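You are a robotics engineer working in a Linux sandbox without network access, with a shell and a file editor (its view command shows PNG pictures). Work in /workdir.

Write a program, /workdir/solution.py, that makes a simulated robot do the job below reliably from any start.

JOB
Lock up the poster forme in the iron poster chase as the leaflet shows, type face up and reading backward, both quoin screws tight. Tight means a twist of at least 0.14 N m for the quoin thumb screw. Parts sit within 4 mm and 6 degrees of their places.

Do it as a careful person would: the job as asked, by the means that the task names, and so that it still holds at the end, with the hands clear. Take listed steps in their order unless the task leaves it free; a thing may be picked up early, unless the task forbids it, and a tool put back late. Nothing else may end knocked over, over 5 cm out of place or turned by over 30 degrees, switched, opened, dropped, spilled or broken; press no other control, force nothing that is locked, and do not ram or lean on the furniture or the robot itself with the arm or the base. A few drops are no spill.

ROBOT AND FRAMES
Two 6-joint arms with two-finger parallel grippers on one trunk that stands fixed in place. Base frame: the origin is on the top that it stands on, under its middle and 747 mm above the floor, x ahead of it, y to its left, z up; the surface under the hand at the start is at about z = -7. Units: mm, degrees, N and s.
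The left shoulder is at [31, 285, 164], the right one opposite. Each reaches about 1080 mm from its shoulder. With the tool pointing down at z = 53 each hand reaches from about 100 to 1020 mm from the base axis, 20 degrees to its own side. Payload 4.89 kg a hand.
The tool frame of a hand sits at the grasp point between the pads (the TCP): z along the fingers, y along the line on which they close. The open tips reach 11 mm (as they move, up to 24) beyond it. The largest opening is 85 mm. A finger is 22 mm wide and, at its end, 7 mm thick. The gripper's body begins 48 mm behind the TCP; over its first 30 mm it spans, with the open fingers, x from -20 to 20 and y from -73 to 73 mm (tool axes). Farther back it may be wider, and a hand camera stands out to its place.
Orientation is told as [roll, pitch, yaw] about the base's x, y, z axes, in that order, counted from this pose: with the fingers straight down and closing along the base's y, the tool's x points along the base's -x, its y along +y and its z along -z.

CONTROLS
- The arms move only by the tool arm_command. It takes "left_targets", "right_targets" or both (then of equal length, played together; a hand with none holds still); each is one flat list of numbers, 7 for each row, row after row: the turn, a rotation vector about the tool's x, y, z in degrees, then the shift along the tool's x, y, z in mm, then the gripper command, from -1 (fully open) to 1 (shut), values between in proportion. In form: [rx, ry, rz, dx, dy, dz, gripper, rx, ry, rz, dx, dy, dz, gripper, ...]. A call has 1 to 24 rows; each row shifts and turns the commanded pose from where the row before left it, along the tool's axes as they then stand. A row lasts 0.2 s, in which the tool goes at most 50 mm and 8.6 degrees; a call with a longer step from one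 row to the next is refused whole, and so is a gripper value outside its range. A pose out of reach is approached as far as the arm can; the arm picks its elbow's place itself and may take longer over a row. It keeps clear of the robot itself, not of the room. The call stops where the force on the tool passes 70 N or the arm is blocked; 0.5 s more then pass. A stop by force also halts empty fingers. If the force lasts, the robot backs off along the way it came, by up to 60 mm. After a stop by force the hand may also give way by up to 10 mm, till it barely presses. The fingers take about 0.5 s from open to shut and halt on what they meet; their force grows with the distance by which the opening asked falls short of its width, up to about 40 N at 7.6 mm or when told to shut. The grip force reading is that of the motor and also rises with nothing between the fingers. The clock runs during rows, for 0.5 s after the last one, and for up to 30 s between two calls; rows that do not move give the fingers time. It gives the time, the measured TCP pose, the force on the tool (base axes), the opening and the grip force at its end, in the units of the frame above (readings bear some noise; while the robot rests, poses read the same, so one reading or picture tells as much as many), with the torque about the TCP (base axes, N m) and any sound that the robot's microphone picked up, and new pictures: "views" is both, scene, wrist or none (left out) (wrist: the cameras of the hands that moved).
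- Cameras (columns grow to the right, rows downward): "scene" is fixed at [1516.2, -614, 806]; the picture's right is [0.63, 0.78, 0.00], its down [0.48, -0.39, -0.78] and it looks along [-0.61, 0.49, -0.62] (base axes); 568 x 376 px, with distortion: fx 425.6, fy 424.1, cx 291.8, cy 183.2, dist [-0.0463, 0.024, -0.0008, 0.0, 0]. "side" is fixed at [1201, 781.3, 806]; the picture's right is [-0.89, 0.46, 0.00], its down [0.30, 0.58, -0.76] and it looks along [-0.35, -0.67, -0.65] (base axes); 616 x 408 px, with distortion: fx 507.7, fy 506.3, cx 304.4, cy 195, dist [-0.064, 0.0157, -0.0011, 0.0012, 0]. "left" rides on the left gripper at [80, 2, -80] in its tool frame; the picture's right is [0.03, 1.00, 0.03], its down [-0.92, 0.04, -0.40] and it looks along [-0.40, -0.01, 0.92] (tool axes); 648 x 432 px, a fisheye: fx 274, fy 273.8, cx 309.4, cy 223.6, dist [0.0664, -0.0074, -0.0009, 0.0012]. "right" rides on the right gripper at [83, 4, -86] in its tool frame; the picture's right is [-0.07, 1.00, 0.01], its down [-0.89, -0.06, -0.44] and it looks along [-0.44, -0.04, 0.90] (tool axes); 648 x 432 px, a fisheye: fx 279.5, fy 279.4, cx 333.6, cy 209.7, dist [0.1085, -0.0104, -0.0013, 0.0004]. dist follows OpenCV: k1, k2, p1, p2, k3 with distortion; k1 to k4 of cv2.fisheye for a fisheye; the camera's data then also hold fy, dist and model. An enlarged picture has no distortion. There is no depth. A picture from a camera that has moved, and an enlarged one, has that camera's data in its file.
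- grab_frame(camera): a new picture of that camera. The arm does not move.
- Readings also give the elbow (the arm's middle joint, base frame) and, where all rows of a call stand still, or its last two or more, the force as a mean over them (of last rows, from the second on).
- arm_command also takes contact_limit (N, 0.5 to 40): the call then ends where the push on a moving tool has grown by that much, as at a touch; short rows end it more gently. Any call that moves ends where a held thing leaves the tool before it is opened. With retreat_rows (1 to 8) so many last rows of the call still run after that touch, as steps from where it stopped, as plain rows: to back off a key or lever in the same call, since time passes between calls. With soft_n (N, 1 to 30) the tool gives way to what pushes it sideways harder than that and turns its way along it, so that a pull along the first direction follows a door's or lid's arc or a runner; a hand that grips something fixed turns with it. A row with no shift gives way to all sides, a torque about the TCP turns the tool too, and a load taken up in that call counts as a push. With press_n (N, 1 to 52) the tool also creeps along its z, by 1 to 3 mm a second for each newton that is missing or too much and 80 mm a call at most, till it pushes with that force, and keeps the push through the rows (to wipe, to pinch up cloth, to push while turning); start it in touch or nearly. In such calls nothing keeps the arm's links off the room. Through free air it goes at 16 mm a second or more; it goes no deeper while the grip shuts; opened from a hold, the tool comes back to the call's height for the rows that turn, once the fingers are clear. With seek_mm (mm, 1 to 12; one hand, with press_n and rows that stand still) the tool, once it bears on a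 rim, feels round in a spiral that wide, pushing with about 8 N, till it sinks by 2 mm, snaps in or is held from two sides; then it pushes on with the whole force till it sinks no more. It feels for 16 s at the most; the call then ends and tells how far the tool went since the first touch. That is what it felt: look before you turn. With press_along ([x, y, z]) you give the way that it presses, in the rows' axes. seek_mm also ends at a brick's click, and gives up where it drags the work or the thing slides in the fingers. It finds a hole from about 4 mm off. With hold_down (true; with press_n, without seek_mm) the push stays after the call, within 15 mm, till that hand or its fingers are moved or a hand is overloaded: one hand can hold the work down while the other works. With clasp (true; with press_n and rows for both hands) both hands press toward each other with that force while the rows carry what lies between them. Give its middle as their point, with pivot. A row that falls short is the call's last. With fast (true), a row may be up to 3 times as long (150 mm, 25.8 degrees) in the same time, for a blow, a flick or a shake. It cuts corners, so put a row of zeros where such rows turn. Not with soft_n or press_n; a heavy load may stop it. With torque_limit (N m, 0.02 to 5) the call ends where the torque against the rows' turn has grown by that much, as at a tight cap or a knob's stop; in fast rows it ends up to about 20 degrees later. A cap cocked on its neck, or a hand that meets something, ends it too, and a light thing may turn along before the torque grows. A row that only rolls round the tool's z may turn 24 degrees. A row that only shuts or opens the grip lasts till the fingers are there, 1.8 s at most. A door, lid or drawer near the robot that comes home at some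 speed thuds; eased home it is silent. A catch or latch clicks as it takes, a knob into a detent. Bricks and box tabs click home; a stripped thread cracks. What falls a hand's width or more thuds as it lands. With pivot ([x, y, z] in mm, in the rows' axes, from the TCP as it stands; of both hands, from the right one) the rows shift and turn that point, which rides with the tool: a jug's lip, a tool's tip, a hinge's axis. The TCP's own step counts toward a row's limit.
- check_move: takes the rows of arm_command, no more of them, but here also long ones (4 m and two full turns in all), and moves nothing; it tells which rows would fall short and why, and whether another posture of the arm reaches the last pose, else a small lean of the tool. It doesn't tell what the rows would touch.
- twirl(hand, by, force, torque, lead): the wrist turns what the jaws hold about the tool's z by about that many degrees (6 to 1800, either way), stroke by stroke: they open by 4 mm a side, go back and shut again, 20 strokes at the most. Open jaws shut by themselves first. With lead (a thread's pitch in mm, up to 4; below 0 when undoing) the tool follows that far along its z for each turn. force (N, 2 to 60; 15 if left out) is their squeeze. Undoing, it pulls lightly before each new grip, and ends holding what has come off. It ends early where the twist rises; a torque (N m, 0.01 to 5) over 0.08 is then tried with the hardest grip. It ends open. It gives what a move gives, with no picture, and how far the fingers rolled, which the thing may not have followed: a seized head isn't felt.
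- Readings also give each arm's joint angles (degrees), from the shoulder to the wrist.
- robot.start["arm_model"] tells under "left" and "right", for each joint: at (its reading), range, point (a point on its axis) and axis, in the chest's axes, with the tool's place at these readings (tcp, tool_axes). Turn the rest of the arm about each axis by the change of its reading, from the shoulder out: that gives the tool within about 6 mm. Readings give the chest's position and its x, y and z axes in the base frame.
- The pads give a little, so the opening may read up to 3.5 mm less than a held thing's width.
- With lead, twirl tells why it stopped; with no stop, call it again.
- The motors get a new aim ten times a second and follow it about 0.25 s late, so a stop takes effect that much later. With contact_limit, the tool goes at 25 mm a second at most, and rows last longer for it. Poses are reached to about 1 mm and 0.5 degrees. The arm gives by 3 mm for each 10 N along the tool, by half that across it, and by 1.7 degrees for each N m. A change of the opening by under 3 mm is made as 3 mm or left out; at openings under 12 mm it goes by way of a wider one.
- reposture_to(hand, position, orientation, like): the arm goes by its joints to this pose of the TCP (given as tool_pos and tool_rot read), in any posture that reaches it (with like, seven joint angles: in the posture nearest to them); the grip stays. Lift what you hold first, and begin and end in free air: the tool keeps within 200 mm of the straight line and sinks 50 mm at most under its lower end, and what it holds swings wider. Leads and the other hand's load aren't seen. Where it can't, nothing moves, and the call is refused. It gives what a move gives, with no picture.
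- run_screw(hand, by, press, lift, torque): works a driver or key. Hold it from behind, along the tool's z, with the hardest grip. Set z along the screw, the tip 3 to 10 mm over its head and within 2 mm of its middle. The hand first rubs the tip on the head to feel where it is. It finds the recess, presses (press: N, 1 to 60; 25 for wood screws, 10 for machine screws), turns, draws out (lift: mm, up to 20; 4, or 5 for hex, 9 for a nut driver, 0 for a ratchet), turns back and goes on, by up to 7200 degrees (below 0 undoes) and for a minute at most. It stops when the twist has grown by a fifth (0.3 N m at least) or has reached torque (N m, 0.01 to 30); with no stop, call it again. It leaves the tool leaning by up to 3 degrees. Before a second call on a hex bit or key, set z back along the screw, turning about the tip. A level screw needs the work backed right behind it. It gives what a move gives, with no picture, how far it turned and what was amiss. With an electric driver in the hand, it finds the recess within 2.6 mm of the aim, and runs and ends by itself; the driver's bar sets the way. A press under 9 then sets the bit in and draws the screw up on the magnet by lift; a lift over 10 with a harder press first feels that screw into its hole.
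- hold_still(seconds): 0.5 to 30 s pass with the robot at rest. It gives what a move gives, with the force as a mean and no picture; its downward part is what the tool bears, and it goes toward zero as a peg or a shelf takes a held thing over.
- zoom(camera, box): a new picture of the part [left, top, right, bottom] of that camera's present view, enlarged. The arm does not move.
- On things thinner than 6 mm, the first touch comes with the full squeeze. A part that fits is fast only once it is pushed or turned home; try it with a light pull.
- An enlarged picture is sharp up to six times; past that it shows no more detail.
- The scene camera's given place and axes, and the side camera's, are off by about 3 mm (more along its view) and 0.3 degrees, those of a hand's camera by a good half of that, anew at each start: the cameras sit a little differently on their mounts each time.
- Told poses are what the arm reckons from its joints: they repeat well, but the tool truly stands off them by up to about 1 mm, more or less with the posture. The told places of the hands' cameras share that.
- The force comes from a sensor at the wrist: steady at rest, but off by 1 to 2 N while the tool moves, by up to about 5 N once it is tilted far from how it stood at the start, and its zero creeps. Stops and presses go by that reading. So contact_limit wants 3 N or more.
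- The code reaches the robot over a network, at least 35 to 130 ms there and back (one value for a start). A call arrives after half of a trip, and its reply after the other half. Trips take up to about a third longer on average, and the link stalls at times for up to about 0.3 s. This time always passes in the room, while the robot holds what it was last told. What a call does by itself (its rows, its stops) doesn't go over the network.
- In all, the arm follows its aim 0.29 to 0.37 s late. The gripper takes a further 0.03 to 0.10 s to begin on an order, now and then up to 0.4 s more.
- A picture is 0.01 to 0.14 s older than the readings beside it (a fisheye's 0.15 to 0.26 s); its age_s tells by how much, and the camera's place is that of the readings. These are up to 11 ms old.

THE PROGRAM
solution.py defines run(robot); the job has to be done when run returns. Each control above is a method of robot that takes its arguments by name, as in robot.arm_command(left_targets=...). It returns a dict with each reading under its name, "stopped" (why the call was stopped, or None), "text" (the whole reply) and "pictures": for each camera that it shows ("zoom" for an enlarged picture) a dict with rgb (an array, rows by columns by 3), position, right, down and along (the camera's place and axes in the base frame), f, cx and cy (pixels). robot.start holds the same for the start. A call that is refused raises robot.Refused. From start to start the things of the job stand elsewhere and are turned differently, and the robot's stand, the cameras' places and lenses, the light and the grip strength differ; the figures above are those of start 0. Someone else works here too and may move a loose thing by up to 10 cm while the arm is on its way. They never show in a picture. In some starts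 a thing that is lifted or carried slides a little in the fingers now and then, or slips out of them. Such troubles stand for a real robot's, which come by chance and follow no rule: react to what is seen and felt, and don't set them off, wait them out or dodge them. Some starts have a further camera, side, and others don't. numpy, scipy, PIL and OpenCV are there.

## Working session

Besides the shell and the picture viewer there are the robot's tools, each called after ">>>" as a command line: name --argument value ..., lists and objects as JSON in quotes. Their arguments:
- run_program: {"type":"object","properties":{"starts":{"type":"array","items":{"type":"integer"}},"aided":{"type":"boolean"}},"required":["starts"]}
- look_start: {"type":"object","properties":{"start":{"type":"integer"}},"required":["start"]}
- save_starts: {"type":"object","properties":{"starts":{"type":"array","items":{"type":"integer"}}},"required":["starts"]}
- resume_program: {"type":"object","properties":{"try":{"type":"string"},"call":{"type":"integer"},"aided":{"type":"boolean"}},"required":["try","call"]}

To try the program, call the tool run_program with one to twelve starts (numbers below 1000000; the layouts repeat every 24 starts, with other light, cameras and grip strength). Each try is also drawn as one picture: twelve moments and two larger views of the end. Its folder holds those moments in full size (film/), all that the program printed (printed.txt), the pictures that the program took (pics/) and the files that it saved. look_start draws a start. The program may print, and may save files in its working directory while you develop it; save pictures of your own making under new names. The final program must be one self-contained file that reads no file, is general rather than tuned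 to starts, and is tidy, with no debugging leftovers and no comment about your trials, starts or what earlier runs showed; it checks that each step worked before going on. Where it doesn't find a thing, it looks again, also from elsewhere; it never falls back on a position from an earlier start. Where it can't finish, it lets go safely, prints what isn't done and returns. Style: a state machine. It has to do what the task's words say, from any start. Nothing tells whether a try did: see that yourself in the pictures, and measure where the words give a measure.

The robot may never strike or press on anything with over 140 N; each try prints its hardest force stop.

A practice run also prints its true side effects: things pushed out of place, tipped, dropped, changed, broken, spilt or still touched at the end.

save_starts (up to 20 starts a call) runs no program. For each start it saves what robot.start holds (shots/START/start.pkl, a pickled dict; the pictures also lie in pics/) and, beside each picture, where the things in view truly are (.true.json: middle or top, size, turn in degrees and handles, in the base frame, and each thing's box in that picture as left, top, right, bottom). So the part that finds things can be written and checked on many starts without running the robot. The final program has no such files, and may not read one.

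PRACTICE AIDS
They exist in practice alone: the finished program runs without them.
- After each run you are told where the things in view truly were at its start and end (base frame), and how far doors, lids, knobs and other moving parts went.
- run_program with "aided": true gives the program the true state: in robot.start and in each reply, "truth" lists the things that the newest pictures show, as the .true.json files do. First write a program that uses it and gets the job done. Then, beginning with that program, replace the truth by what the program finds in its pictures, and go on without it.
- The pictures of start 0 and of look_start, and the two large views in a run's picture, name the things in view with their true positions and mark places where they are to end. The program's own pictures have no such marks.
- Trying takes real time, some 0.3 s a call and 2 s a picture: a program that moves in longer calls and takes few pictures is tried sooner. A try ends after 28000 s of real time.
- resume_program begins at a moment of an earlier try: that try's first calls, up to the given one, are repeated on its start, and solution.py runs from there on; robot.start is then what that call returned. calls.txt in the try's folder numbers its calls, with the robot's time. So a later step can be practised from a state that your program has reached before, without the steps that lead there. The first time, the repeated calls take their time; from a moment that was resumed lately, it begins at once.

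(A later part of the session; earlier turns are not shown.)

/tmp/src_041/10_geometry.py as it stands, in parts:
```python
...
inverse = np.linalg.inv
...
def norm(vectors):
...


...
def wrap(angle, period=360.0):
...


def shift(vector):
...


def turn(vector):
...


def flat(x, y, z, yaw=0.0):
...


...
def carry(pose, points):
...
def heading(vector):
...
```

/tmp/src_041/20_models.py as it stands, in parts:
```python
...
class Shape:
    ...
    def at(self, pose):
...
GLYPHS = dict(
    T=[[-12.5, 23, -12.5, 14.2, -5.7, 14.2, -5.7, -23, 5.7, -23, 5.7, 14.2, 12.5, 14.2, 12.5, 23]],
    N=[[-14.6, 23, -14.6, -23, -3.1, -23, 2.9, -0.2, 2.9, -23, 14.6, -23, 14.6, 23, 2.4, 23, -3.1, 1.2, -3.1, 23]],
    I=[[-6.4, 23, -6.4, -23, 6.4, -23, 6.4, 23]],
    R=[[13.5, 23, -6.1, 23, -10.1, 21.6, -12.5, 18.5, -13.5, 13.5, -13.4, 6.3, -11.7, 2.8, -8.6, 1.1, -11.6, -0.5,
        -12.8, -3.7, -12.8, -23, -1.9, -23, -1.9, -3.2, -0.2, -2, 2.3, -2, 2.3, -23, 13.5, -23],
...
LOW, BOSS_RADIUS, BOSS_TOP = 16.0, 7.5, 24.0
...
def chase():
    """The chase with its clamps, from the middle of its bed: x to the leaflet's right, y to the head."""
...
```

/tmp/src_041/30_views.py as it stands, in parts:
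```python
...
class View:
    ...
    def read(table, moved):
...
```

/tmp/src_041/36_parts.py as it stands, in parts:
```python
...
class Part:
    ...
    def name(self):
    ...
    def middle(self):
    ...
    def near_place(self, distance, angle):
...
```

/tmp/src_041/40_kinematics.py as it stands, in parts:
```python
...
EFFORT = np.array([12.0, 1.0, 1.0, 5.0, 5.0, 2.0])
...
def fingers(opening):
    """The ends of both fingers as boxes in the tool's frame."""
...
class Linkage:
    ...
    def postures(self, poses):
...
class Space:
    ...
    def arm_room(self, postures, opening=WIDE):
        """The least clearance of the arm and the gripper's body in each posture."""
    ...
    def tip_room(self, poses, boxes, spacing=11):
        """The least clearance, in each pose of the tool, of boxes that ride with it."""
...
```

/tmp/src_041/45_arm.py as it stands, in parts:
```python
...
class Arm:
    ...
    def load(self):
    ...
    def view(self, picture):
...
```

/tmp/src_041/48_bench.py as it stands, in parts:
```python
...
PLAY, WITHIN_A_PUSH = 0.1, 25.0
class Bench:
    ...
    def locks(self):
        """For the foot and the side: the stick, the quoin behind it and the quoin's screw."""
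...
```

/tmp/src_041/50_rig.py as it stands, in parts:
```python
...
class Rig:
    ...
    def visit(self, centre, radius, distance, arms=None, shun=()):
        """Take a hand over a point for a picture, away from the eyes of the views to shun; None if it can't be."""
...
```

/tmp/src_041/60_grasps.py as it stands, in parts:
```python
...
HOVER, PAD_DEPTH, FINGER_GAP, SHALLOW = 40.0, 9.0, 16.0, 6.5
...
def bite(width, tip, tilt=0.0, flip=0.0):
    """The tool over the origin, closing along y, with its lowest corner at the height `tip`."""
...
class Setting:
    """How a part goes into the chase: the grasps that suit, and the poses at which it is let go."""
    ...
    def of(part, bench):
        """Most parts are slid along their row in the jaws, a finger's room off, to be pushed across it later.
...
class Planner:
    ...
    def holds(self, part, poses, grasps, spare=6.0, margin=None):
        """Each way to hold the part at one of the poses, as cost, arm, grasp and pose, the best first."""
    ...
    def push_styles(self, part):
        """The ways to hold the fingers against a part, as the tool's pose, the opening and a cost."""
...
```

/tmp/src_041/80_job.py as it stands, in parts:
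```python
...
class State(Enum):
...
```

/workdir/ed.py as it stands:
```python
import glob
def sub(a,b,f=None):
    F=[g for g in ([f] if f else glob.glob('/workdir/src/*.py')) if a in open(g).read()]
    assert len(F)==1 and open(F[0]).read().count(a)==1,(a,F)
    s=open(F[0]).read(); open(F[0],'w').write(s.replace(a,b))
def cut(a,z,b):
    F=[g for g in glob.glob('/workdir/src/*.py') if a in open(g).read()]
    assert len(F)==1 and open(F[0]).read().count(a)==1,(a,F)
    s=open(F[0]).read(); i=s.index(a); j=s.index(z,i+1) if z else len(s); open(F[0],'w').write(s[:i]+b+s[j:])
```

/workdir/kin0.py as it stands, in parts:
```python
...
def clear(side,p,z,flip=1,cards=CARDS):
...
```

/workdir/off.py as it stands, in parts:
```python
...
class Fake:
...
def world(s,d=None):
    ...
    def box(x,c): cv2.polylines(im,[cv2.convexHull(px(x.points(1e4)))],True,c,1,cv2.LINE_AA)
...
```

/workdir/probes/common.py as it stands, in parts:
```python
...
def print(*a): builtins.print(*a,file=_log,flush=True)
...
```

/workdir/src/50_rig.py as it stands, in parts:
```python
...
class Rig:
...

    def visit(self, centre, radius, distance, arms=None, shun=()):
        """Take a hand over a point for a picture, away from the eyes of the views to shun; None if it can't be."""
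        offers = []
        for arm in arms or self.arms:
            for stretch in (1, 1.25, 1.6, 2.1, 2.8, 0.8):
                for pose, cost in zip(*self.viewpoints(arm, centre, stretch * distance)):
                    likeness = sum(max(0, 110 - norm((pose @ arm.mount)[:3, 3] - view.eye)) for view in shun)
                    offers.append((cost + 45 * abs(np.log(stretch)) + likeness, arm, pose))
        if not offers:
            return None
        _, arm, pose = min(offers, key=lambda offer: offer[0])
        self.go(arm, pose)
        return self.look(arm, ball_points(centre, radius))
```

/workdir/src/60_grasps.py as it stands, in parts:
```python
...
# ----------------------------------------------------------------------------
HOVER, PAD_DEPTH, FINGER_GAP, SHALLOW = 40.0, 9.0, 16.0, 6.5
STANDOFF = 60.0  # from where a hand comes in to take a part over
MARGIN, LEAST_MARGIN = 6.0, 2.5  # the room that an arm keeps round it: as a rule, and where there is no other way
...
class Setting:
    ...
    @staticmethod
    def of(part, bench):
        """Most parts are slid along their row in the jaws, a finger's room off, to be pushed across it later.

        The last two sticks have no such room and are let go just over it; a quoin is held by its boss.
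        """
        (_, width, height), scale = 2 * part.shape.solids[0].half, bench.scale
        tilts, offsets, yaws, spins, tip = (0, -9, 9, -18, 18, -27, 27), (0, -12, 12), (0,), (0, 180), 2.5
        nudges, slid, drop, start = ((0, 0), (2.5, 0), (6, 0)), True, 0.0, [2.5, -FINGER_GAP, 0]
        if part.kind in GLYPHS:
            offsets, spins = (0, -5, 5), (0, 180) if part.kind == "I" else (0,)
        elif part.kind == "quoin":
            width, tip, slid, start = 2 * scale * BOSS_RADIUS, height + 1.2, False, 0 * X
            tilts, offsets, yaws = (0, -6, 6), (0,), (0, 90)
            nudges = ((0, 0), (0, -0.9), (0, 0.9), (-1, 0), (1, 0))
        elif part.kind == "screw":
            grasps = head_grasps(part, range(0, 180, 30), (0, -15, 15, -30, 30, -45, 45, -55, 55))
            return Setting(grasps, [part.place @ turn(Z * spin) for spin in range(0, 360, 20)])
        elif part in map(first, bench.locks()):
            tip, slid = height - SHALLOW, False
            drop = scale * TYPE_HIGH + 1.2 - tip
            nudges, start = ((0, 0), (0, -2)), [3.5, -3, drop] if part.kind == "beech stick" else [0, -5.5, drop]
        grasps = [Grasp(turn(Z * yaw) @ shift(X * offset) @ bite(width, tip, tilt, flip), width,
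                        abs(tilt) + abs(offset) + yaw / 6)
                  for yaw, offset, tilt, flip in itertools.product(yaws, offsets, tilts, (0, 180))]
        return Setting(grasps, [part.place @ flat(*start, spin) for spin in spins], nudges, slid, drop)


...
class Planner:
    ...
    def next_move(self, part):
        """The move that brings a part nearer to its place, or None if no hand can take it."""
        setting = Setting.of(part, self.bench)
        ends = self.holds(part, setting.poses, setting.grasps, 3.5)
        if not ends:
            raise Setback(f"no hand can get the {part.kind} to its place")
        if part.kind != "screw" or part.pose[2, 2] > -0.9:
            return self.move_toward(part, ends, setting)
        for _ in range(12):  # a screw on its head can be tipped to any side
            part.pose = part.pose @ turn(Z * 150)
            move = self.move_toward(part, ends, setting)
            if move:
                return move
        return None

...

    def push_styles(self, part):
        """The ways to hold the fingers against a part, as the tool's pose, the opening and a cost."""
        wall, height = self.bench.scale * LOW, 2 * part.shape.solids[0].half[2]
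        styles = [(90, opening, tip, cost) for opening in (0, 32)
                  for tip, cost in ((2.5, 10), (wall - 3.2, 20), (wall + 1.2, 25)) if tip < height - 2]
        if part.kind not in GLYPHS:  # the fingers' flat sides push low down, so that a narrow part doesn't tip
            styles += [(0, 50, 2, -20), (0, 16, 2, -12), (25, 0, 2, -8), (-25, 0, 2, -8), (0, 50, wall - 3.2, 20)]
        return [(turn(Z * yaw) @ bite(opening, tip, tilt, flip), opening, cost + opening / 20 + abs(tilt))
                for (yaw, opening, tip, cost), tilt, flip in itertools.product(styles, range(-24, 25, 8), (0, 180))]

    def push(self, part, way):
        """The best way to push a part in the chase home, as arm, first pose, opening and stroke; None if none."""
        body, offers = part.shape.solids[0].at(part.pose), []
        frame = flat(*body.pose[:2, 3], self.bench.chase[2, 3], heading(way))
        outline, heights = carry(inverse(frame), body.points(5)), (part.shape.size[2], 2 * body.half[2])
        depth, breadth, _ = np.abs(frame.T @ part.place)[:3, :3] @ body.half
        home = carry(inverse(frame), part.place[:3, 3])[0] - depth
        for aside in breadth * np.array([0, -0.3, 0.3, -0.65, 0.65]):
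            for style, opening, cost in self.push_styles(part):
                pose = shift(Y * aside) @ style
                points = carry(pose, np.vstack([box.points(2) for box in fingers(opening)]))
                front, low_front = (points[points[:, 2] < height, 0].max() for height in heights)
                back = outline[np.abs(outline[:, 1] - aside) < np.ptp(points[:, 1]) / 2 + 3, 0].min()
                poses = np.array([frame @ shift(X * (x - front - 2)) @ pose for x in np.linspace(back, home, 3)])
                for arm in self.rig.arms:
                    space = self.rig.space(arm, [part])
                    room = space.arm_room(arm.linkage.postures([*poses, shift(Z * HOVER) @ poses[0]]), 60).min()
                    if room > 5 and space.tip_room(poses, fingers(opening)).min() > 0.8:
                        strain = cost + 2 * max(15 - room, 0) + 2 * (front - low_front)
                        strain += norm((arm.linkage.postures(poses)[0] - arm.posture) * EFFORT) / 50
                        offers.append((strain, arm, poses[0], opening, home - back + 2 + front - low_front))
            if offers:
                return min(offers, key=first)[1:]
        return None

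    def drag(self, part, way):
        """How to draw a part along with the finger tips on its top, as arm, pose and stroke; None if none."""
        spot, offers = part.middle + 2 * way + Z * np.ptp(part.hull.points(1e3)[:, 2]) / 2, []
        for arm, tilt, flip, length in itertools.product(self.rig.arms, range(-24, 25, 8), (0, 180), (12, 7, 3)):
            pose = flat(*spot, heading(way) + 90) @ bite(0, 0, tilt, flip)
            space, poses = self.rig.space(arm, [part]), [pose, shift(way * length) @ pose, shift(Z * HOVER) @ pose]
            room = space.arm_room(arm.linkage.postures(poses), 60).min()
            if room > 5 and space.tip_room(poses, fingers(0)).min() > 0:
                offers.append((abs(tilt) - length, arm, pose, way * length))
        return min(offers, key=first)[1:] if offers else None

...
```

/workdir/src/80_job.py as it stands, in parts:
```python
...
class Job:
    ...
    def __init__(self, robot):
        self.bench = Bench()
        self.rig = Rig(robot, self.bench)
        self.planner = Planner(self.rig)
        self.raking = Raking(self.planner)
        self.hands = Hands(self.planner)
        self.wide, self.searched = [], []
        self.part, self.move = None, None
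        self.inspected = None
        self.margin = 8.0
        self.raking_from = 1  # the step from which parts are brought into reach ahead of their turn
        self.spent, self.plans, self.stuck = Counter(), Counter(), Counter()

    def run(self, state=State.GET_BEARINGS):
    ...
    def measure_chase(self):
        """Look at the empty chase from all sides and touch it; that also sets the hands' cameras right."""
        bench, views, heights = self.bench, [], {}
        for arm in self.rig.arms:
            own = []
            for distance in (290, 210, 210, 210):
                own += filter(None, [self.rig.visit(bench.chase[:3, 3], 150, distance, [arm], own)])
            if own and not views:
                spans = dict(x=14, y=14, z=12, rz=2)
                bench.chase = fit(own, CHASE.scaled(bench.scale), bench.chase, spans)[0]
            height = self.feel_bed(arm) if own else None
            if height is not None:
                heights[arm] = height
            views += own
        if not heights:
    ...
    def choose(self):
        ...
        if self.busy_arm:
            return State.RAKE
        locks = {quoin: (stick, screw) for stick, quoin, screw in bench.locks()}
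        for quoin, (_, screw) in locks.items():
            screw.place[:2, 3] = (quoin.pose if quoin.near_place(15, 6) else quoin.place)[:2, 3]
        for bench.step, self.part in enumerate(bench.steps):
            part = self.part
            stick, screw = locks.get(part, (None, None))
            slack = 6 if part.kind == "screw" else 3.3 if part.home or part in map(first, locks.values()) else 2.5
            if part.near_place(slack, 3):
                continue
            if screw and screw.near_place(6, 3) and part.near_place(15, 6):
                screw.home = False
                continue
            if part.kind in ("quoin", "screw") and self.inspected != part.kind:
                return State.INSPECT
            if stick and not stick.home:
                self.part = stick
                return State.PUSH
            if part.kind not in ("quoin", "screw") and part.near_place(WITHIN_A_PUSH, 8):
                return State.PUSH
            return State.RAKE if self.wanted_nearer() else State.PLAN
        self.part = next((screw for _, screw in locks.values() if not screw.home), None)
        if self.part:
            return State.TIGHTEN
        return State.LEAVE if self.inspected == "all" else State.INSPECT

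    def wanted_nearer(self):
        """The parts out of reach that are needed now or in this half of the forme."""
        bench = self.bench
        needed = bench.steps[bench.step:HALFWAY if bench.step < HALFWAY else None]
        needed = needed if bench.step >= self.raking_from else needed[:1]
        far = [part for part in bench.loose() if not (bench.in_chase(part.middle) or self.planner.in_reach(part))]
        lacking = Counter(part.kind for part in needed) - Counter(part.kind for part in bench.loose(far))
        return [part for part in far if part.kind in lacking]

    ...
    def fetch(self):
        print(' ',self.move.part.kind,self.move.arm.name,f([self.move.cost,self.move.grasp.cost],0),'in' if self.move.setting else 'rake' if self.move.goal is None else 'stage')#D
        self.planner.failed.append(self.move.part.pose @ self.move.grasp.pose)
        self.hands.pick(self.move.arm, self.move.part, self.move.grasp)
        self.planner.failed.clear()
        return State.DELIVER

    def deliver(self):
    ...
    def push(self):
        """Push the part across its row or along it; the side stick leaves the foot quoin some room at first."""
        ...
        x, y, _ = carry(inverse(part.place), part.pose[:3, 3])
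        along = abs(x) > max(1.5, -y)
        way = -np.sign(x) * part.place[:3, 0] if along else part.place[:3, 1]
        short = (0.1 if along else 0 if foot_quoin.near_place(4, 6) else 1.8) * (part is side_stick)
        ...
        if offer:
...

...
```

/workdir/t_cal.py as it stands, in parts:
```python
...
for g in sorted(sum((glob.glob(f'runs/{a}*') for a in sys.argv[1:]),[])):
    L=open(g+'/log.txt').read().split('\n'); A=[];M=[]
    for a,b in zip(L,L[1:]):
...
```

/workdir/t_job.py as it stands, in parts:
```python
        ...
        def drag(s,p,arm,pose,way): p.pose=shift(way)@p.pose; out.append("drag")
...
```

```bash
cd /workdir && export OMP_NUM_THREADS=1 OPENBLAS_NUM_THREADS=1; cp -r src /tmp/src_042; cat > e.py <<'E'
from ed import *
# calibration from all sides
sub('''    def visit(self, centre, radius, distance, arms=None, shun=()):
        """Take a hand over a point for a picture, away from the eyes of the views to shun; None if it can't be."""
''','''    def visit(self, centre, radius, distance, arms=None, shun=(), all_round=False):
        """Take a hand over a point for a picture, away from the eyes of the views to shun; None if it can't be.

        To see the point all round, the hand is also rolled otherwise than it was for those views.
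        """
''')
sub('''                    offers.append((cost + 45''','''                    likeness += sum(50 * pose[:3, 0] @ view.tool[:3, 0] for view in shun if all_round)
                    offers.append((cost + 45''')
sub("150, distance, [arm], own)])","150, distance, [arm], own, all_round=True)])")
# finger gap
sub('''    def of(part, bench):
        """Most parts are slid along their row in the jaws, a finger's room off, to be pushed across it later.''',
'''    def of(part, bench, gap):
        """Most parts are slid along their row in the jaws, a gap for a finger off, to be pushed across it later.''')
sub("[2.5, -FINGER_GAP, 0]","[2.5, -gap, 0]")
sub('''HOVER, PAD_DEPTH, FINGER_GAP, SHALLOW = 40.0, 9.0, 16.0, 6.5
''','''HOVER, PAD_DEPTH, SHALLOW = 40.0, 9.0, 6.5
FINGER_GAPS = (16, 17.5, 19, 21)
''')
sub('''        setting = Setting.of(part, self.bench)
        ends = self.holds(part, setting.poses, setting.grasps, 3.5)
        if not ends:
''','''        for setting in (Setting.of(part, self.bench, gap) for gap in FINGER_GAPS):
            ends = self.holds(part, setting.poses, setting.grasps, 3.5)
            if ends:
                break
        else:
''')
# pushes
cut('    def push_styles(self, part):','    def drag(self, part, way):','''    def push_styles(self, part):
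        """The ways to hold the fingers against a part, as the tool's pose, the opening and a cost."""
        wall, height = self.bench.scale * LOW, 2 * part.shape.solids[0].half[2]
        styles = [(90, opening, tip, cost) for opening in (0, 32) for tip, cost in ((2.5, 10), (wall - 3.2, 20))]
        if height > wall + 3.2:
            styles += [(90, 0, wall + 1.2, 25), (90, 32, wall + 1.2, 25), (0, 0, wall + 1.2, 38)]
        if part.kind not in GLYPHS:  # the fingers' flat sides push low down, so that a narrow part doesn't tip
            styles += [(0, 50, 2, -20), (0, 16, 2, -12), (25, 0, 2, -8), (-25, 0, 2, -8), (0, 50, wall - 3.2, 20)]
        return [(turn(Z * yaw) @ bite(opening, tip, tilt, flip), opening, cost + opening / 20 + abs(tilt))
                for (yaw, opening, tip, cost), tilt, flip in itertools.product(styles, range(-24, 25, 8), (0, 180))]

    def push(self, part, way):
        """The best way to push a part in the chase home, as arm, first pose, opening and stroke; None if none."""
        body, offers = part.shape.solids[0].at(part.pose), []
        frame = flat(*body.pose[:2, 3], self.bench.chase[2, 3], heading(way))
        outline, heights = carry(inverse(frame), body.points(2)), (part.shape.size[2], 2 * body.half[2])
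        depth, breadth, _ = np.abs(frame.T @ part.place)[:3, :3] @ body.half
        home = carry(inverse(frame), part.place[:3, 3])[0] - depth
        for aside in breadth * np.array([0, -0.3, 0.3, -0.65, 0.65]):
            for style, opening, cost in self.push_styles(part):
                points = carry(style, np.vstack([box.points(2) for box in fingers(opening)]))
                front, low_front = (points[points[:, 2] < height, 0].max() for height in heights)
                touching = points[(points[:, 2] < heights[1]) & (points[:, 0] > low_front - 1), 1]
                if np.abs(touching - touching.mean() + aside).min() > breadth - 3:
                    continue
                pose = shift(Y * (aside - touching.mean())) @ style
                back = outline[np.abs(outline[:, 1] - aside) < np.ptp(points[:, 1]) / 2 + 3, 0].min()
                poses = np.array([frame @ shift(X * (x - front - 2)) @ pose for x in np.linspace(back, home, 3)])
                for arm in self.rig.arms:
                    space = self.rig.space(arm, [part])
                    room = space.arm_room(arm.linkage.postures([*poses, shift(Z * HOVER) @ poses[0]]), 60).min()
                    if room > 5 and space.tip_room(poses, fingers(opening)).min() > 0.8:
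                        strain = cost + 2 * max(15 - room, 0) + 2 * (front - low_front)
                        strain += norm((arm.linkage.postures(poses)[0] - arm.posture) * EFFORT) / 50
                        offers.append((strain, arm, poses[0], opening, home - back + 2 + front - low_front))
            if offers:
                return min(offers, key=first)[1:]
        return None

''')
sub('''        self.spent, self.plans, self.stuck = Counter(), Counter(), Counter()
''','''        self.spent, self.plans, self.pushes, self.stuck = Counter(), Counter(), Counter(), Counter()
''')
sub('''            slack = 6 if part.kind == "screw" else 3.3 if part.home or part in map(first, locks.values()) else 2.5
            if part.near_place(slack, 3):
                continue
''','''            slack = 6 if part.kind == "screw" else 3.3 if part.home or part in map(first, locks.values()) else 2.5
            if part.near_place(slack + self.leniency(part), 3 + self.leniency(part)):
                continue
''')
sub('''part.near_place(WITHIN_A_PUSH, 8):
                return State.PUSH
            return State.RAKE''','''part.near_place(WITHIN_A_PUSH, 8 + 6 * (part.kind in GLYPHS)):
                return State.PUSH
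            return State.RAKE''')
sub('''    def wanted_nearer(self):
''','''    def leniency(self, part):
        """What several pushes have not taken up is left for the quoins to close."""
        return np.interp(self.pushes[part], (2, 7), (0, 3))

    def wanted_nearer(self):
''')
sub('''        along = abs(x) > max(1.5, -y)
''','''        along = abs(x) > max(1.5 + self.leniency(part), -y)
        self.pushes[part] += 1
''')
sub('''        self.planner.failed.clear()
''','''        self.planner.failed.clear()
        self.pushes[self.move.part] = 0
''')
E
python e.py; grep -n "def near_place" -A14 src/36_parts.py; cat > t_push.py <<'E'
import sys,glob,importlib,off
from off import *
old={}; exec(''.join(open(g).read() for g in sorted(glob.glob('/tmp/src_042/*.py'))),old)
def show(o,part,way,b):
    if o is None: return 'None'
    fr=flat(*part.middle[:2],b.chase[2,3],heading(way)); T=inverse(fr)@o[1]; P=carry(T,np.vstack([x.points(2) for x in fingers(o[2])])); L=P[P[:,2]<P[:,2].min()+2]
    return f'{o[0].name[0]} o{o[2]} yaw{abs(wrap(heading(T[:,1])+90,180)):.0f} t{np.degrees(np.arccos(min(-T[2,2],1))):.0f} z{P[:,2].min():.0f} y{abs(L[:,1].mean()):.0f}'
for g in sorted(glob.glob('runs/04[12]*')):
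    run=g[5:]; S=pickle.load(open(g+'/S.pkl','rb')); out=[]; cnt=Counter()
    for l in open(g+'/log.txt'):
        if ' PUSH ' not in l: continue
        n=int(l[1:l.index(']')]); kind=l.split(' PUSH ')[1].split(' t ')[0]; cnt[kind]+=1
        if cnt[kind]>3: continue
        job=world(int(run[9:]),S[n]); b=job.bench; part=[p for p in b.steps if p.kind==kind and p.near_place(25,8)][-1]
        x,y,_=carry(inverse(part.place),part.pose[:3,3]); along=abs(x)>max(1.5,-y); way=-np.sign(x)*part.place[:3,0] if along else part.place[:3,1]
        P=job.planner; new=show(P.push(part,way),part,way,b); P.push_styles=lambda p:old['Planner'].push_styles(P,p); was=show(old['Planner'].push(P,part,way),part,way,b)
        if new!=was: out.append(f'{kind[:2]}{"-"*along}: {was} > {new}')
    print(run,' | '.join(out),flush=True)
E
sed -i 's/{"-"\*along}/{"-"*int(along)}/' t_push.py; time python t_push.py
```

```text
36:    def near_place(self, distance, angle):
37-        if self.pose is None or self.pose[2, 2] < 0.99:
38-            return False
39-        period = 360 if self.kind in GLYPHS and self.kind != "I" else 180
40-        askew = abs(wrap(heading(self.pose[:, 0]) - heading(self.place[:, 0]), period))
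41-        x, y, z = (self.pose - self.place)[:3, 3]
42-        return np.hypot(x, y) < distance and z < 3 and (askew < angle or self.kind == "screw")
43-
44-    def boxes(self, pose=None):
45-        """The room that it takes up at a pose, or where it lies."""
46-        boxes = [self.shape.hull]
47-        if self.kind == "quoin":
48-            boss = 2 * BOSS_RADIUS * self.shape.size[2] / BOSS_TOP
49-            boxes = [self.shape.solids[0], Box.standing(boss, boss, 0, self.shape.size[2])]
50-        elif self.kind == "screw":
041_start216 L: r o0 yaw90 t8 z13 y4 > r o0 yaw90 t8 z13 y2 | A: r o0 yaw90 t16 z13 y6 > r o0 yaw90 t16 z13 y0 | S: l o0 yaw90 t16 z13 y6 > l o0 yaw90 t16 z13 y0 | be: r o0 yaw90 t16 z13 y6 > r o0 yaw90 t16 z13 y1 | si: l o32 yaw90 t8 z3 y4 > l o32 yaw90 t8 z3 y3 | si: l o32 yaw90 t8 z3 y4 > l o32 yaw90 t8 z3 y3
041_start217 be-: l o16 yaw0 t0 z2 y0 > l o0 yaw25 t0 z2 y6 | si: l o32 yaw90 t8 z2 y4 > l o32 yaw90 t8 z2 y3 | si: l o32 yaw90 t8 z2 y4 > l o32 yaw90 t8 z2 y3
041_start218 be-: r o16 yaw0 t0 z2 y0 > r o0 yaw25 t0 z2 y6
041_start219 P-: r o0 yaw90 t8 z3 y4 > r o0 yaw90 t8 z3 y3
041_start220 
041_start221 L: r o0 yaw90 t8 z12 y4 > r o0 yaw90 t8 z12 y1 | be: l o32 yaw90 t16 z12 y6 > r o50 yaw0 t24 z12 y0 | si: l o32 yaw90 t8 z2 y4 > l o32 yaw90 t8 z2 y3
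041_start222 P: r o0 yaw90 t8 z2 y4 > r o0 yaw90 t8 z2 y3 | L: r o0 yaw90 t8 z17 y4 > r o0 yaw90 t8 z17 y1 | be-: l o16 yaw0 t0 z2 y0 > l o0 yaw90 t0 z2 y0 | si: l o32 yaw90 t8 z12 y4 > l o32 yaw90 t8 z12 y3 | si: l o32 yaw90 t8 z2 y4 > l o32 yaw90 t8 z2 y3
041_start223 S: r o0 yaw90 t0 z16 y0 > r o0 yaw0 t0 z16 y0
041_start224 P: r o0 yaw90 t8 z2 y4 > r o0 yaw90 t8 z2 y3 | L: r o0 yaw90 t8 z17 y4 > r o0 yaw90 t8 z17 y1 | A: r o0 yaw90 t16 z17 y6 > r o0 yaw0 t8 z17 y0 | A: r o0 yaw90 t8 z2 y4 > r o0 yaw90 t8 z2 y3 | S: r o0 yaw90 t24 z17 y5 > r o0 yaw0 t8 z17 y0 | S: r o0 yaw90 t16 z2 y6 > r o0 yaw90 t16 z2 y5 | be: r o0 yaw90 t8 z12 y4 > r o0 yaw90 t8 z12 y3 | be-: l o16 yaw0 t0 z2 y0 > l o0 yaw90 t0 z2 y0 | si: l o32 yaw90 t8 z12 y4 > l o32 yaw90 t8 z12 y3 | si: l o32 yaw90 t8 z2 y4 > l o32 yaw90 t8 z2 y3
041_start225 
041_start226 be-: l o16 yaw0 t0 z2 y0 > l o0 yaw25 t0 z2 y6
041_start227 be-: r o16 yaw0 t0 z2 y0 > r o0 yaw25 t0 z2 y6 | si: r o32 yaw90 t8 z12 y4 > r o32 yaw90 t8 z12 y3 | si: r o32 yaw90 t8 z2 y4 > r o32 yaw90 t8 z2 y3
042_start228 L: r o0 yaw90 t8 z13 y4 > r o0 yaw90 t8 z13 y2 | A: l o0 yaw90 t8 z13 y4 > l o0 yaw90 t8 z13 y2 | A: r o0 yaw90 t8 z2 y4 > r o0 yaw90 t8 z2 y3 | be-: l o16 yaw0 t0 z2 y0 > l o0 yaw25 t0 z2 y6 | be: r o0 yaw90 t8 z13 y4 > r o0 yaw90 t8 z13 y3 | si: l o32 yaw90 t8 z2 y4 > l o32 yaw90 t8 z2 y3 | si: l o32 yaw90 t8 z2 y4 > l o32 yaw90 t8 z2 y3
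042_start229 A: r o0 yaw90 t8 z13 y4 > r o0 yaw90 t8 z13 y1 | A: r o0 yaw90 t8 z2 y4 > r o0 yaw90 t8 z2 y3 | S: r o0 yaw90 t16 z13 y6 > r o0 yaw90 t24 z13 y1 | be-: l o0 yaw25 t0 z2 y0 > l o0 yaw25 t0 z2 y6 | si: l o32 yaw90 t8 z2 y4 > l o32 yaw90 t8 z2 y3 | be: r o0 yaw90 t8 z13 y4 > r o0 yaw90 t8 z13 y3 | si: l o32 yaw90 t8 z2 y4 > l o32 yaw90 t8 z2 y3
042_start230 ru-: r o50 yaw0 t16 z2 y0 > l o0 yaw90 t8 z3 y3 | ru-: r o50 yaw0 t16 z2 y0 > l o0 yaw90 t8 z3 y3 | be-: r o16 yaw0 t0 z2 y0 > r o0 yaw25 t0 z2 y6 | si: l o32 yaw90 t8 z13 y4 > l o32 yaw90 t8 z13 y3 | si: l o32 yaw90 t8 z2 y4 > l o32 yaw90 t8 z2 y3
042_start232 
042_start233 ru-: r o0 yaw25 t8 z2 y2 > r o0 yaw25 t8 z2 y8
042_start234 A: r o0 yaw90 t8 z16 y4 > r o0 yaw90 t8 z16 y1 | S: r o0 yaw90 t16 z16 y6 > r o0 yaw90 t16 z16 y1 | S: r o0 yaw90 t16 z2 y6 > r o0 yaw90 t16 z2 y5 | be: r o0 yaw90 t8 z12 y4 > r o0 yaw90 t8 z12 y3 | be-: l o16 yaw0 t0 z2 y0 > l o0 yaw90 t0 z2 y0 | si: l o32 yaw90 t8 z3 y4 > l o32 yaw90 t8 z3 y3 | si: l o32 yaw90 t8 z3 y4 > l o32 yaw90 t8 z3 y3
042_start236 L: r o0 yaw90 t8 z12 y4 > r o0 yaw90 t8 z12 y1 | A: r o0 yaw90 t16 z12 y6 > r o0 yaw90 t16 z12 y0 | S: l o0 yaw90 t8 z12 y4 > l o0 yaw90 t8 z12 y1 | S: r o0 yaw90 t16 z2 y6 > r o0 yaw90 t16 z2 y5 | be: r o0 yaw90 t8 z12 y4 > r o0 yaw90 t8 z12 y3 | be-: l o16 yaw0 t0 z2 y0 > l o0 yaw25 t0 z2 y6 | si: l o32 yaw90 t8 z12 y4 > l o32 yaw90 t8 z12 y3 | si: l o32 yaw90 t8 z2 y4 > l o32 yaw90 t8 z2 y3
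042_start237 N: r o0 yaw90 t8 z2 y4 > r o0 yaw90 t8 z2 y3 | E: r o0 yaw90 t24 z16 y15 > r o0 yaw0 t16 z16 y0 | E: r o0 yaw90 t24 z16 y15 > r o0 yaw0 t16 z16 y0 | E: r o0 yaw90 t24 z16 y15 > r o0 yaw0 t16 z16 y0
042_start238 S: r o0 yaw90 t0 z16 y0 > r o0 yaw0 t0 z16 y0 | be: r o32 yaw90 t8 z12 y4 > r o32 yaw90 t8 z12 y3 | be-: r o16 yaw0 t0 z2 y0 > r o0 yaw90 t0 z2 y0 | si: l o32 yaw90 t0 z2 y0 > l o32 yaw90 t0 z12 y0
042_start239 S: r o0 yaw90 t8 z13 y4 > r o0 yaw90 t8 z13 y2 | be-: l o16 yaw0 t0 z2 y0 > l o0 yaw25 t0 z2 y6 | si: l o32 yaw90 t8 z2 y4 > l o32 yaw90 t8 z2 y3 | be: r o32 yaw90 t8 z2 y4 > r o32 yaw90 t8 z2 y3 | si: l o32 yaw90 t8 z2 y4 > l o32 yaw90 t8 z2 y3
042_start244 be-: r o16 yaw0 t0 z2 y0 > r o0 yaw25 t0 z2 y6 | si: l o32 yaw90 t8 z2 y4 > l o32 yaw90 t8 z2 y3 | si: l o32 yaw90 t8 z2 y4 > l o32 yaw90 t8 z2 y3
042_start247 
real	5m55.094s
user	5m54.248s
sys	0m0.502s
```

```bash
cd /workdir && ls && wc -l src/* && cat build.py && ls runs | tail -30
```

```text
build.py
cardlib.py
cards.pkl
cards2.pkl
ch.pkl
col.pkl
dev.py
dv.py
e.py
ed.py
fit2.py
glyph.pkl
kin0.py
lean.pkl
lib0.py
mkworlds.py
model_fit.py
mont.py
off.py
parts.pkl
pics
pl.py
plot_layouts.py
poly.pkl
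probes
r.sh
refine_glyph.py
runs
sb.sh
shots
show.py
solution.py
src
start0
sweeps.pkl
t.py
t1.py
t1.txt
t2.py
t2.txt
t_blk.py
t_cal.py
t_cal2.py
t_col.py
t_draw.py
t_job.py
t_job.txt
t_l7.py
t_lean.py
t_lean2.py
t_plan.py
t_push.py
t_rake.py
t_reach.py
t_scr.py
t_survey.py
t_sw.py
t_sw2.py
t_sw3.py
t_sw4.py
t_sw5.py
t_top.py
t_tops.py
trace.py
v
worlds.pkl
worlds_old.pkl
   135 src/10_geometry.py
   145 src/20_models.py
   113 src/30_views.py
   106 src/32_search.py
    90 src/34_fixtures.py
   218 src/36_parts.py
   205 src/40_kinematics.py
   134 src/45_arm.py
   192 src/48_bench.py
   113 src/50_rig.py
   439 src/60_grasps.py
   207 src/65_raking.py
   250 src/70_skills.py
   397 src/80_job.py
  2744 total
import glob,sys,pickle,base64
def source(extra=None,state=None):
    s=''.join(open(f).read() for f in sorted(glob.glob('/workdir/src/*.py')))
    if extra=='final': return ''.join(l for l in s.splitlines(True) if not l.rstrip().endswith('#D'))
    if state:
        f,*n=state.split(':'); d=pickle.load(open(f,'rb')); d=d[int(n[0])] if n else d
        s+='\nCALL=%s'%(n[-1] if n else 0)+'\nSTATE=%r\n'%pickle.dumps({k:v for k,v in d.items() if k not in('wide','overview')})
    return s+('\n'+open('/workdir/probes/common.py').read()+open(extra).read() if extra else '')
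if __name__=='__main__': open('/workdir/solution.py','w').write(source(*sys.argv[1:]))
036_start212
036_start213
037_start213
038_start213
039_start213
040_start200
041_start216
041_start217
041_start218
041_start219
041_start220
041_start221
041_start222
041_start223
041_start224
041_start225
041_start226
041_start227
042_start228
042_start229
042_start230
042_start232
042_start233
042_start234
042_start236
042_start237
042_start238
042_start239
042_start244
042_start247
```

```bash
cd /workdir && cat src/70_skills.py
```

```text
# ----------------------------------------------------------------------------
# Handling a part: taking it, putting it down, pushing it, screwing it tight
# ----------------------------------------------------------------------------
TIGHT, TWIST = 0.14, 0.22
TWIRL = 240  # degrees, after which the hand is set over the screw anew


class Hands:
    def __init__(self, planner):
        self.planner, self.rig, self.bench = planner, planner.rig, planner.bench

    def look_at(self, arm, part, play=5.0):
        """Find a part closely from where the hand is; if it isn't where it was, it is forgotten."""
        view = self.rig.look(arm, surroundings(part, part.pose))
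        if self.bench.shows(view, part) and not self.bench.confirm([view], part, play):
            raise Setback(f"the {part.name} is not where it was")

    def pick(self, arm, part, grasp):
        self.rig.go(arm, shift(Z * HOVER) @ part.pose @ grasp.pose, min(grasp.width + 35, WIDE))
        expected = part.pose
        self.look_at(arm, part)
        if norm(turn_between(expected, part.pose)) > 30 or norm((part.pose - expected)[:3, 3]) > 20:
            raise Setback(f"the {part.name} does not lie as it was thought to", 0.3)
        spare = next((spare for spare in ((10, 7, 5) if any(grasp.lean) else (18, 12, 8, 5))
                      if self.planner.costs(arm, part, [part.pose], [grasp], spare + 1, 2)[0, 0] < np.inf), None)
        if spare is None:
            raise Setback(f"there is no room round the {part.name}")
        tool = part.pose @ grasp.pose
        arm.asked = grasp.width + spare
        across = (part.pose @ grasp.squared.pose)[:3, 1]
        arm.settle(shift(unit(Z - across[2] * across) * (np.ptp(part.hull.points(1e3)[:, 2]) + 6)) @ tool, 0.7)
        if arm.feel_to(tool, 5, 4):
            raise Setback(f"the fingers met something beside the {part.name}")
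        self.shut(arm, part, grasp, tool @ inverse(grasp.squared.pose))
        arm.slide(Z * HOVER, 14)
        self.study_hold(arm)

    def shut(self, arm, part, grasp, pose):
        """Shut the jaws on a part that is at this pose between them."""
        arm.grip(grasp.width + 3)
        arm.grip(grasp.width - 10)
        print('  grip',f([grasp.width,arm.opening,arm.read('finger_force')]),'err',f(arm.pose[:3,3]-(pose@grasp.squared.pose)[:3,3]),'F',f(arm.force),'lean',f(norm(np.array(grasp.lean,float)),0))#D
        if not -4.5 < arm.opening - grasp.width < 2 + norm(np.array(grasp.lean)) / 6:
            part.forget()
            raise Setback(f"the jaws did not shut on the {part.name}")
        arm.held, arm.hold = part, inverse(arm.pose) @ pose
        arm.gripped, part.home = min(arm.opening, grasp.width), False

    def study_hold(self, arm):
        """See how the part lies in the jaws; tells whether the picture shows that."""
        part, pads = arm.held, shift(Z * (tip_reach(arm.opening) - PAD_DEPTH))
        view = self.rig.look(arm, surroundings(part, arm.pose @ arm.hold), at_load=True)
        shape, tries = part.shape.at(inverse(pads) @ arm.hold), []
        overhangs = norm(shape.hull.pose[:3, 3]) > 22
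        guesses = [(1, 0.08, 0), (3, 0, 0), (7, 0, 0)] + [(7, -0.05, -16), (7, -0.05, 16)] * bool(overhangs)
        for play, bonus, pitch in guesses:
            moved = arm.pose @ pads @ turn(Y * pitch)
            rough, fine = dict(x=play, z=0.8 * play), dict(x=0.7, y=0.7)
            if overhangs:
                rough.update(ry=1.3 * play)
            if part.kind != "screw":
                fine.update(ry=1, rx=1, rz=1.5)
            for spans in (rough, fine):
                moved, _, support = fit([view], shape, moved, spans)
            tries.append((support + bonus, inverse(arm.pose) @ moved @ inverse(pads) @ arm.hold))
        dump('hold',view,part,arm.pose@pads,inverse(pads)@arm.hold); before=arm.hold#D
        support, hold = max(tries, key=first)
        d=inverse(pads)@hold@inverse(before)@pads; print('  hold',f(d[:3,3]),'r',f(turn_between(np.eye(4),d)),f([t[0] for t in tries],2))#D
        if support > 0.4:
            arm.hold = hold
        return support > 0.4

    def let_go(self, arm, spare=5.0):
        part, arm.held = arm.held, None
        part.pose = self.bench.settled(part, arm.pose @ arm.hold)
        arm.grip(arm.opening + spare)
        arm.slide(Z * HOVER, 10)

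    def carry_over(self, arm, goal, height=HOVER, exactly=True):
        """Bring the held part over a pose, allowing for how it lies in the jaws."""
        above = shift(Z * height) @ goal
        self.rig.go(arm, above @ inverse(arm.hold))
        if not self.study_hold(arm) and exactly:
            raise Setback(f"the {arm.held.name} lies askew in the jaws")
        self.rig.make_sure_of_room(arm, [above, goal] @ inverse(arm.hold))
        arm.settle(above @ inverse(arm.hold))

    def lower(self, arm, goal, beyond=3.0):
        """Lower the held part until it bears; returns how far it stayed over its goal."""
        def height():
            return (arm.pose @ arm.hold)[2, 3] - goal[2, 3]

        if not arm.feel_to(shift(Z * 3) @ goal @ inverse(arm.hold), 4, 4):
            arm.feel(Z * -(height() + beyond), 3, 1.2)
        print('  lowered',f(height()),'off',f(carry(inverse(goal),(arm.pose@arm.hold)[:3,3])),'F',f(arm.force))#D
        return height()

    def put_aside(self, move):
        self.carry_over(move.arm, move.goal, exactly=False)
        height = self.lower(move.arm, move.goal, 9)
        if height > 13:
            self.planner.blocked.append(move.part.shape.hull.grown(15).at(move.goal))
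            raise Setback(f"something is in the way of the {move.part.name}")
        self.let_go(move.arm, 12)
        if height > 6:
            self.look_at(move.arm, move.part)

    def hand_over(self, move):
        giver, part, taker, grasp = move.arm, move.part, move.onward.arm, move.onward.grasp
        self.carry_over(giver, move.goal, 0, exactly=False)
        pose = giver.pose @ giver.hold
        taker.asked = grasp.width + 20
        self.rig.drive(taker, taker.linkage.postures(pose @ grasp.pose @ shift(Z * -STANDOFF))[0])
        if taker.feel_to(pose @ grasp.pose, 4, 4):
            taker.straight(taker.pose @ shift(Z * -STANDOFF))
            raise Setback(f"the {taker.name} hand did not get round the {part.name}")
        self.shut(taker, part, grasp, pose)
        giver.held = None
        giver.grip(giver.opening + 20)
        giver.straight(giver.pose @ shift(Z * -STANDOFF))
        self.study_hold(taker)

    def put_in(self, move):
        arm, part, setting = move.arm, move.part, move.setting
        for nudge in setting.nudges:
            goal = shift(part.place[:3, :2] @ nudge) @ move.goal
            self.carry_over(arm, goal, HOVER - setting.drop)
            if not (arm.feel_to(goal @ inverse(arm.hold)) if setting.drop else self.lower(arm, goal) > 5):
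                break
            arm.slide(Z * 20)
        else:
            raise Setback(f"the {part.name} does not go down into the chase")
        if setting.slid:
            arm.slide(Z * 1.0)
            arm.feel(part.place[:3, 0] * -(5 + nudge[0]), 3, 1.0)
            print('  slid',f(carry(inverse(part.place),(arm.pose@arm.hold)[:3,3])),'F',f(arm.force))#D
        self.let_go(arm)
        self.look_at(arm, part, 3)

    def seat(self, move):
        """Stand a screw in its boss, where it sinks as far as the thread."""
        arm, part = move.arm, move.part
        self.carry_over(arm, move.goal, 14)
        if self.lower(arm, move.goal, 10) > -5:
            arm.play([arm.pose] * 3, press_n=4, seek_mm=3, press_along=(-arm.pose[2, :3]).tolist())
        sunk = carry(inverse(part.place), (arm.pose @ arm.hold)[:3, 3])
        print('  sunk',f(sunk))#D
        if not -11 < sunk[2] < -4.5 or norm(sunk[:2]) > 6:
            raise Setback("the screw did not enter its hole")
        self.let_go(arm, 12)
        part.pose = part.place @ shift(Z * -self.bench.scale * FREE_DEPTH)
        self.look_at(arm, part, 3)

    def tighten(self, part, quoin):
        """Slide a quoin home by its screw, run the screw down, and try it with more than the twist asked for."""
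        pitch, lowest = self.bench.scale * PITCH, part.place[2, 3] - self.bench.scale * STEM
        arm, grasp = self.planner.turning_hold(part, flat(*quoin.place[:2, 3], lowest, heading(part.pose[:, 0])))
        self.rig.go(arm, shift(Z * HOVER) @ part.pose @ grasp.pose, grasp.width + 25)
        self.look_at(arm, part, 3)
        arm.asked = grasp.width + 10
        arm.settle(shift(Z * 16) @ part.pose @ grasp.pose)
        if arm.feel_to(part.pose @ grasp.pose):
            raise Setback("the fingers met something beside the screw")
        way = quoin.place[:3, 0] * (quoin.place[:3, 0] @ (quoin.place - part.pose)[:3, 3])
        if norm(way) > 2:
            arm.grip(grasp.width - 10)
            arm.feel(way, 6, 1.0)
            arm.grip(grasp.width + 10)
            part.pose = shift(way) @ part.pose
        quoin.pose = quoin.place
        for _ in range(16):
            stopped = arm.call("twirl", hand=arm.name, by=TWIRL, torque=TWIST, lead=pitch)["stopped"]
            print('  twirl',stopped and stopped[:20],arm.readings.get('fingers rolled'),f((arm.pose-part.pose@grasp.pose)[:3,3]),f(arm.posture[3:5]),arm.opening)#D
            part.pose = shift(Z * max(-pitch * TWIRL / 360, lowest - part.pose[2, 3])) @ part.pose
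            arm.grip(grasp.width + 10)
            arm.settle(part.pose @ grasp.pose, 0.8)
            if stopped and self.bears_twist(arm, grasp.width):
                part.pose, part.home = shift(Z * (lowest - part.pose[2, 3])) @ part.pose, True
                break
        arm.slide(Z * HOVER)
        if not part.home:
            part.forget()
            raise Setback("the screw does not come tight")

    def bears_twist(self, arm, width):
        """Whether the screw between the jaws resists a twist safely over the one that counts as tight."""
        def twist():
            return np.mean([arm.call("hold_still", seconds=0.5)[f"{arm.name}_moment"][2] for _ in range(2)])

        slack, found = twist(), 0.0
        arm.grip(width - 10)
        for _ in range(14 * (arm.opening > width - 4.5)):
            arm.play([arm.pose @ turn(Z * 1.0)])
            found = twist() - slack
            print('  twist',f(found,3),f(arm.posture[5]),arm.opening)#D
            if found > (TIGHT + TWIST) / 2:
                break
        arm.grip(width + 10)
        return found > (TIGHT + TWIST) / 2

    def push(self, part, way, short, arm, pose, opening, length):
        """Push a part in the chase until it bears, or until it is `short` of its place."""
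        self.rig.go(arm, shift(Z * HOVER) @ pose, opening)
        arm.settle(shift(Z * 24) @ pose, 0.6)
        if arm.feel_to(pose, 4, 3):
            raise Setback(f"the fingers met something behind the {part.name}")
        start = arm.pose
        touched = arm.feel(way * (length - short if short else length + 3), 6, 1.6)
        print('  pushed',touched,'open',opening,f([length,way@(arm.pose-start)[:3,3]]),'F',f(arm.force))#D
        part.pose = shift(way * (way @ (part.place - part.pose)[:3, 3] - short)) @ part.pose
        part.home = touched or not short
        arm.slide(way * -min(way @ (arm.pose - start)[:3, 3], 7), 4)
        arm.slide(Z * HOVER)
        arm.grip(60)
        self.look_at(arm, part, 3)

    def drag(self, part, arm, pose, way):
        """Draw a part a little way with the finger tips on its top."""
        self.rig.go(arm, shift(Z * HOVER) @ pose, 0.0)
        arm.settle(shift(Z * 22) @ pose, 0.6)
        arm.feel(Z * -27, 3, 1.2)
        pressing = dict(press_n=6, press_along=(-arm.pose[2, :3]).tolist())
        arm.play([shift(max(share, 0) * way) @ arm.pose for share in np.linspace(-0.4, 1, 15)], **pressing)
        print('  dragged',f((arm.pose-pose)[:3,3]),'F',f(arm.force))#D
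        part.pose = shift(way) @ part.pose
        arm.slide(Z * HOVER)
        arm.grip(60)

    def sweep(self, stroke):
        """Make a stroke with the rake or the shut fingers; where the part has gone is then to be seen."""
        arm, part, start = stroke.arm, stroke.part, stroke.start
        if arm.held:
            rake = start @ arm.hold
            self.carry_over(arm, rake, exactly=False)
            start = rake @ inverse(arm.hold)
        else:
            self.rig.go(arm, shift(Z * HOVER) @ start, 0.0)
        expected = part.middle
        self.look_at(arm, part)
        start = shift(part.middle - expected) @ start
        if arm.feel_to(start, 3, 4) and arm.pose[2, 3] > start[2, 3] + 6.5:
            raise Setback(f"something is in the way beside the {part.name}")
        arm.feel(stroke.way, 10, 5)
        print('  swept',part.kind,arm.name,arm.held and arm.held.kind,f([stroke.gain,norm(stroke.way)],0),'err',f(arm.pose[:3,3]-start[:3,3]-stroke.way),'to',f([*stroke.end[:2,3],heading(stroke.end[:,0])],0))#D
        arm.slide(unit(stroke.way) * -6, 4)
        part.pose = stroke.end
        part.forget()
        arm.slide(Z * HOVER)
```

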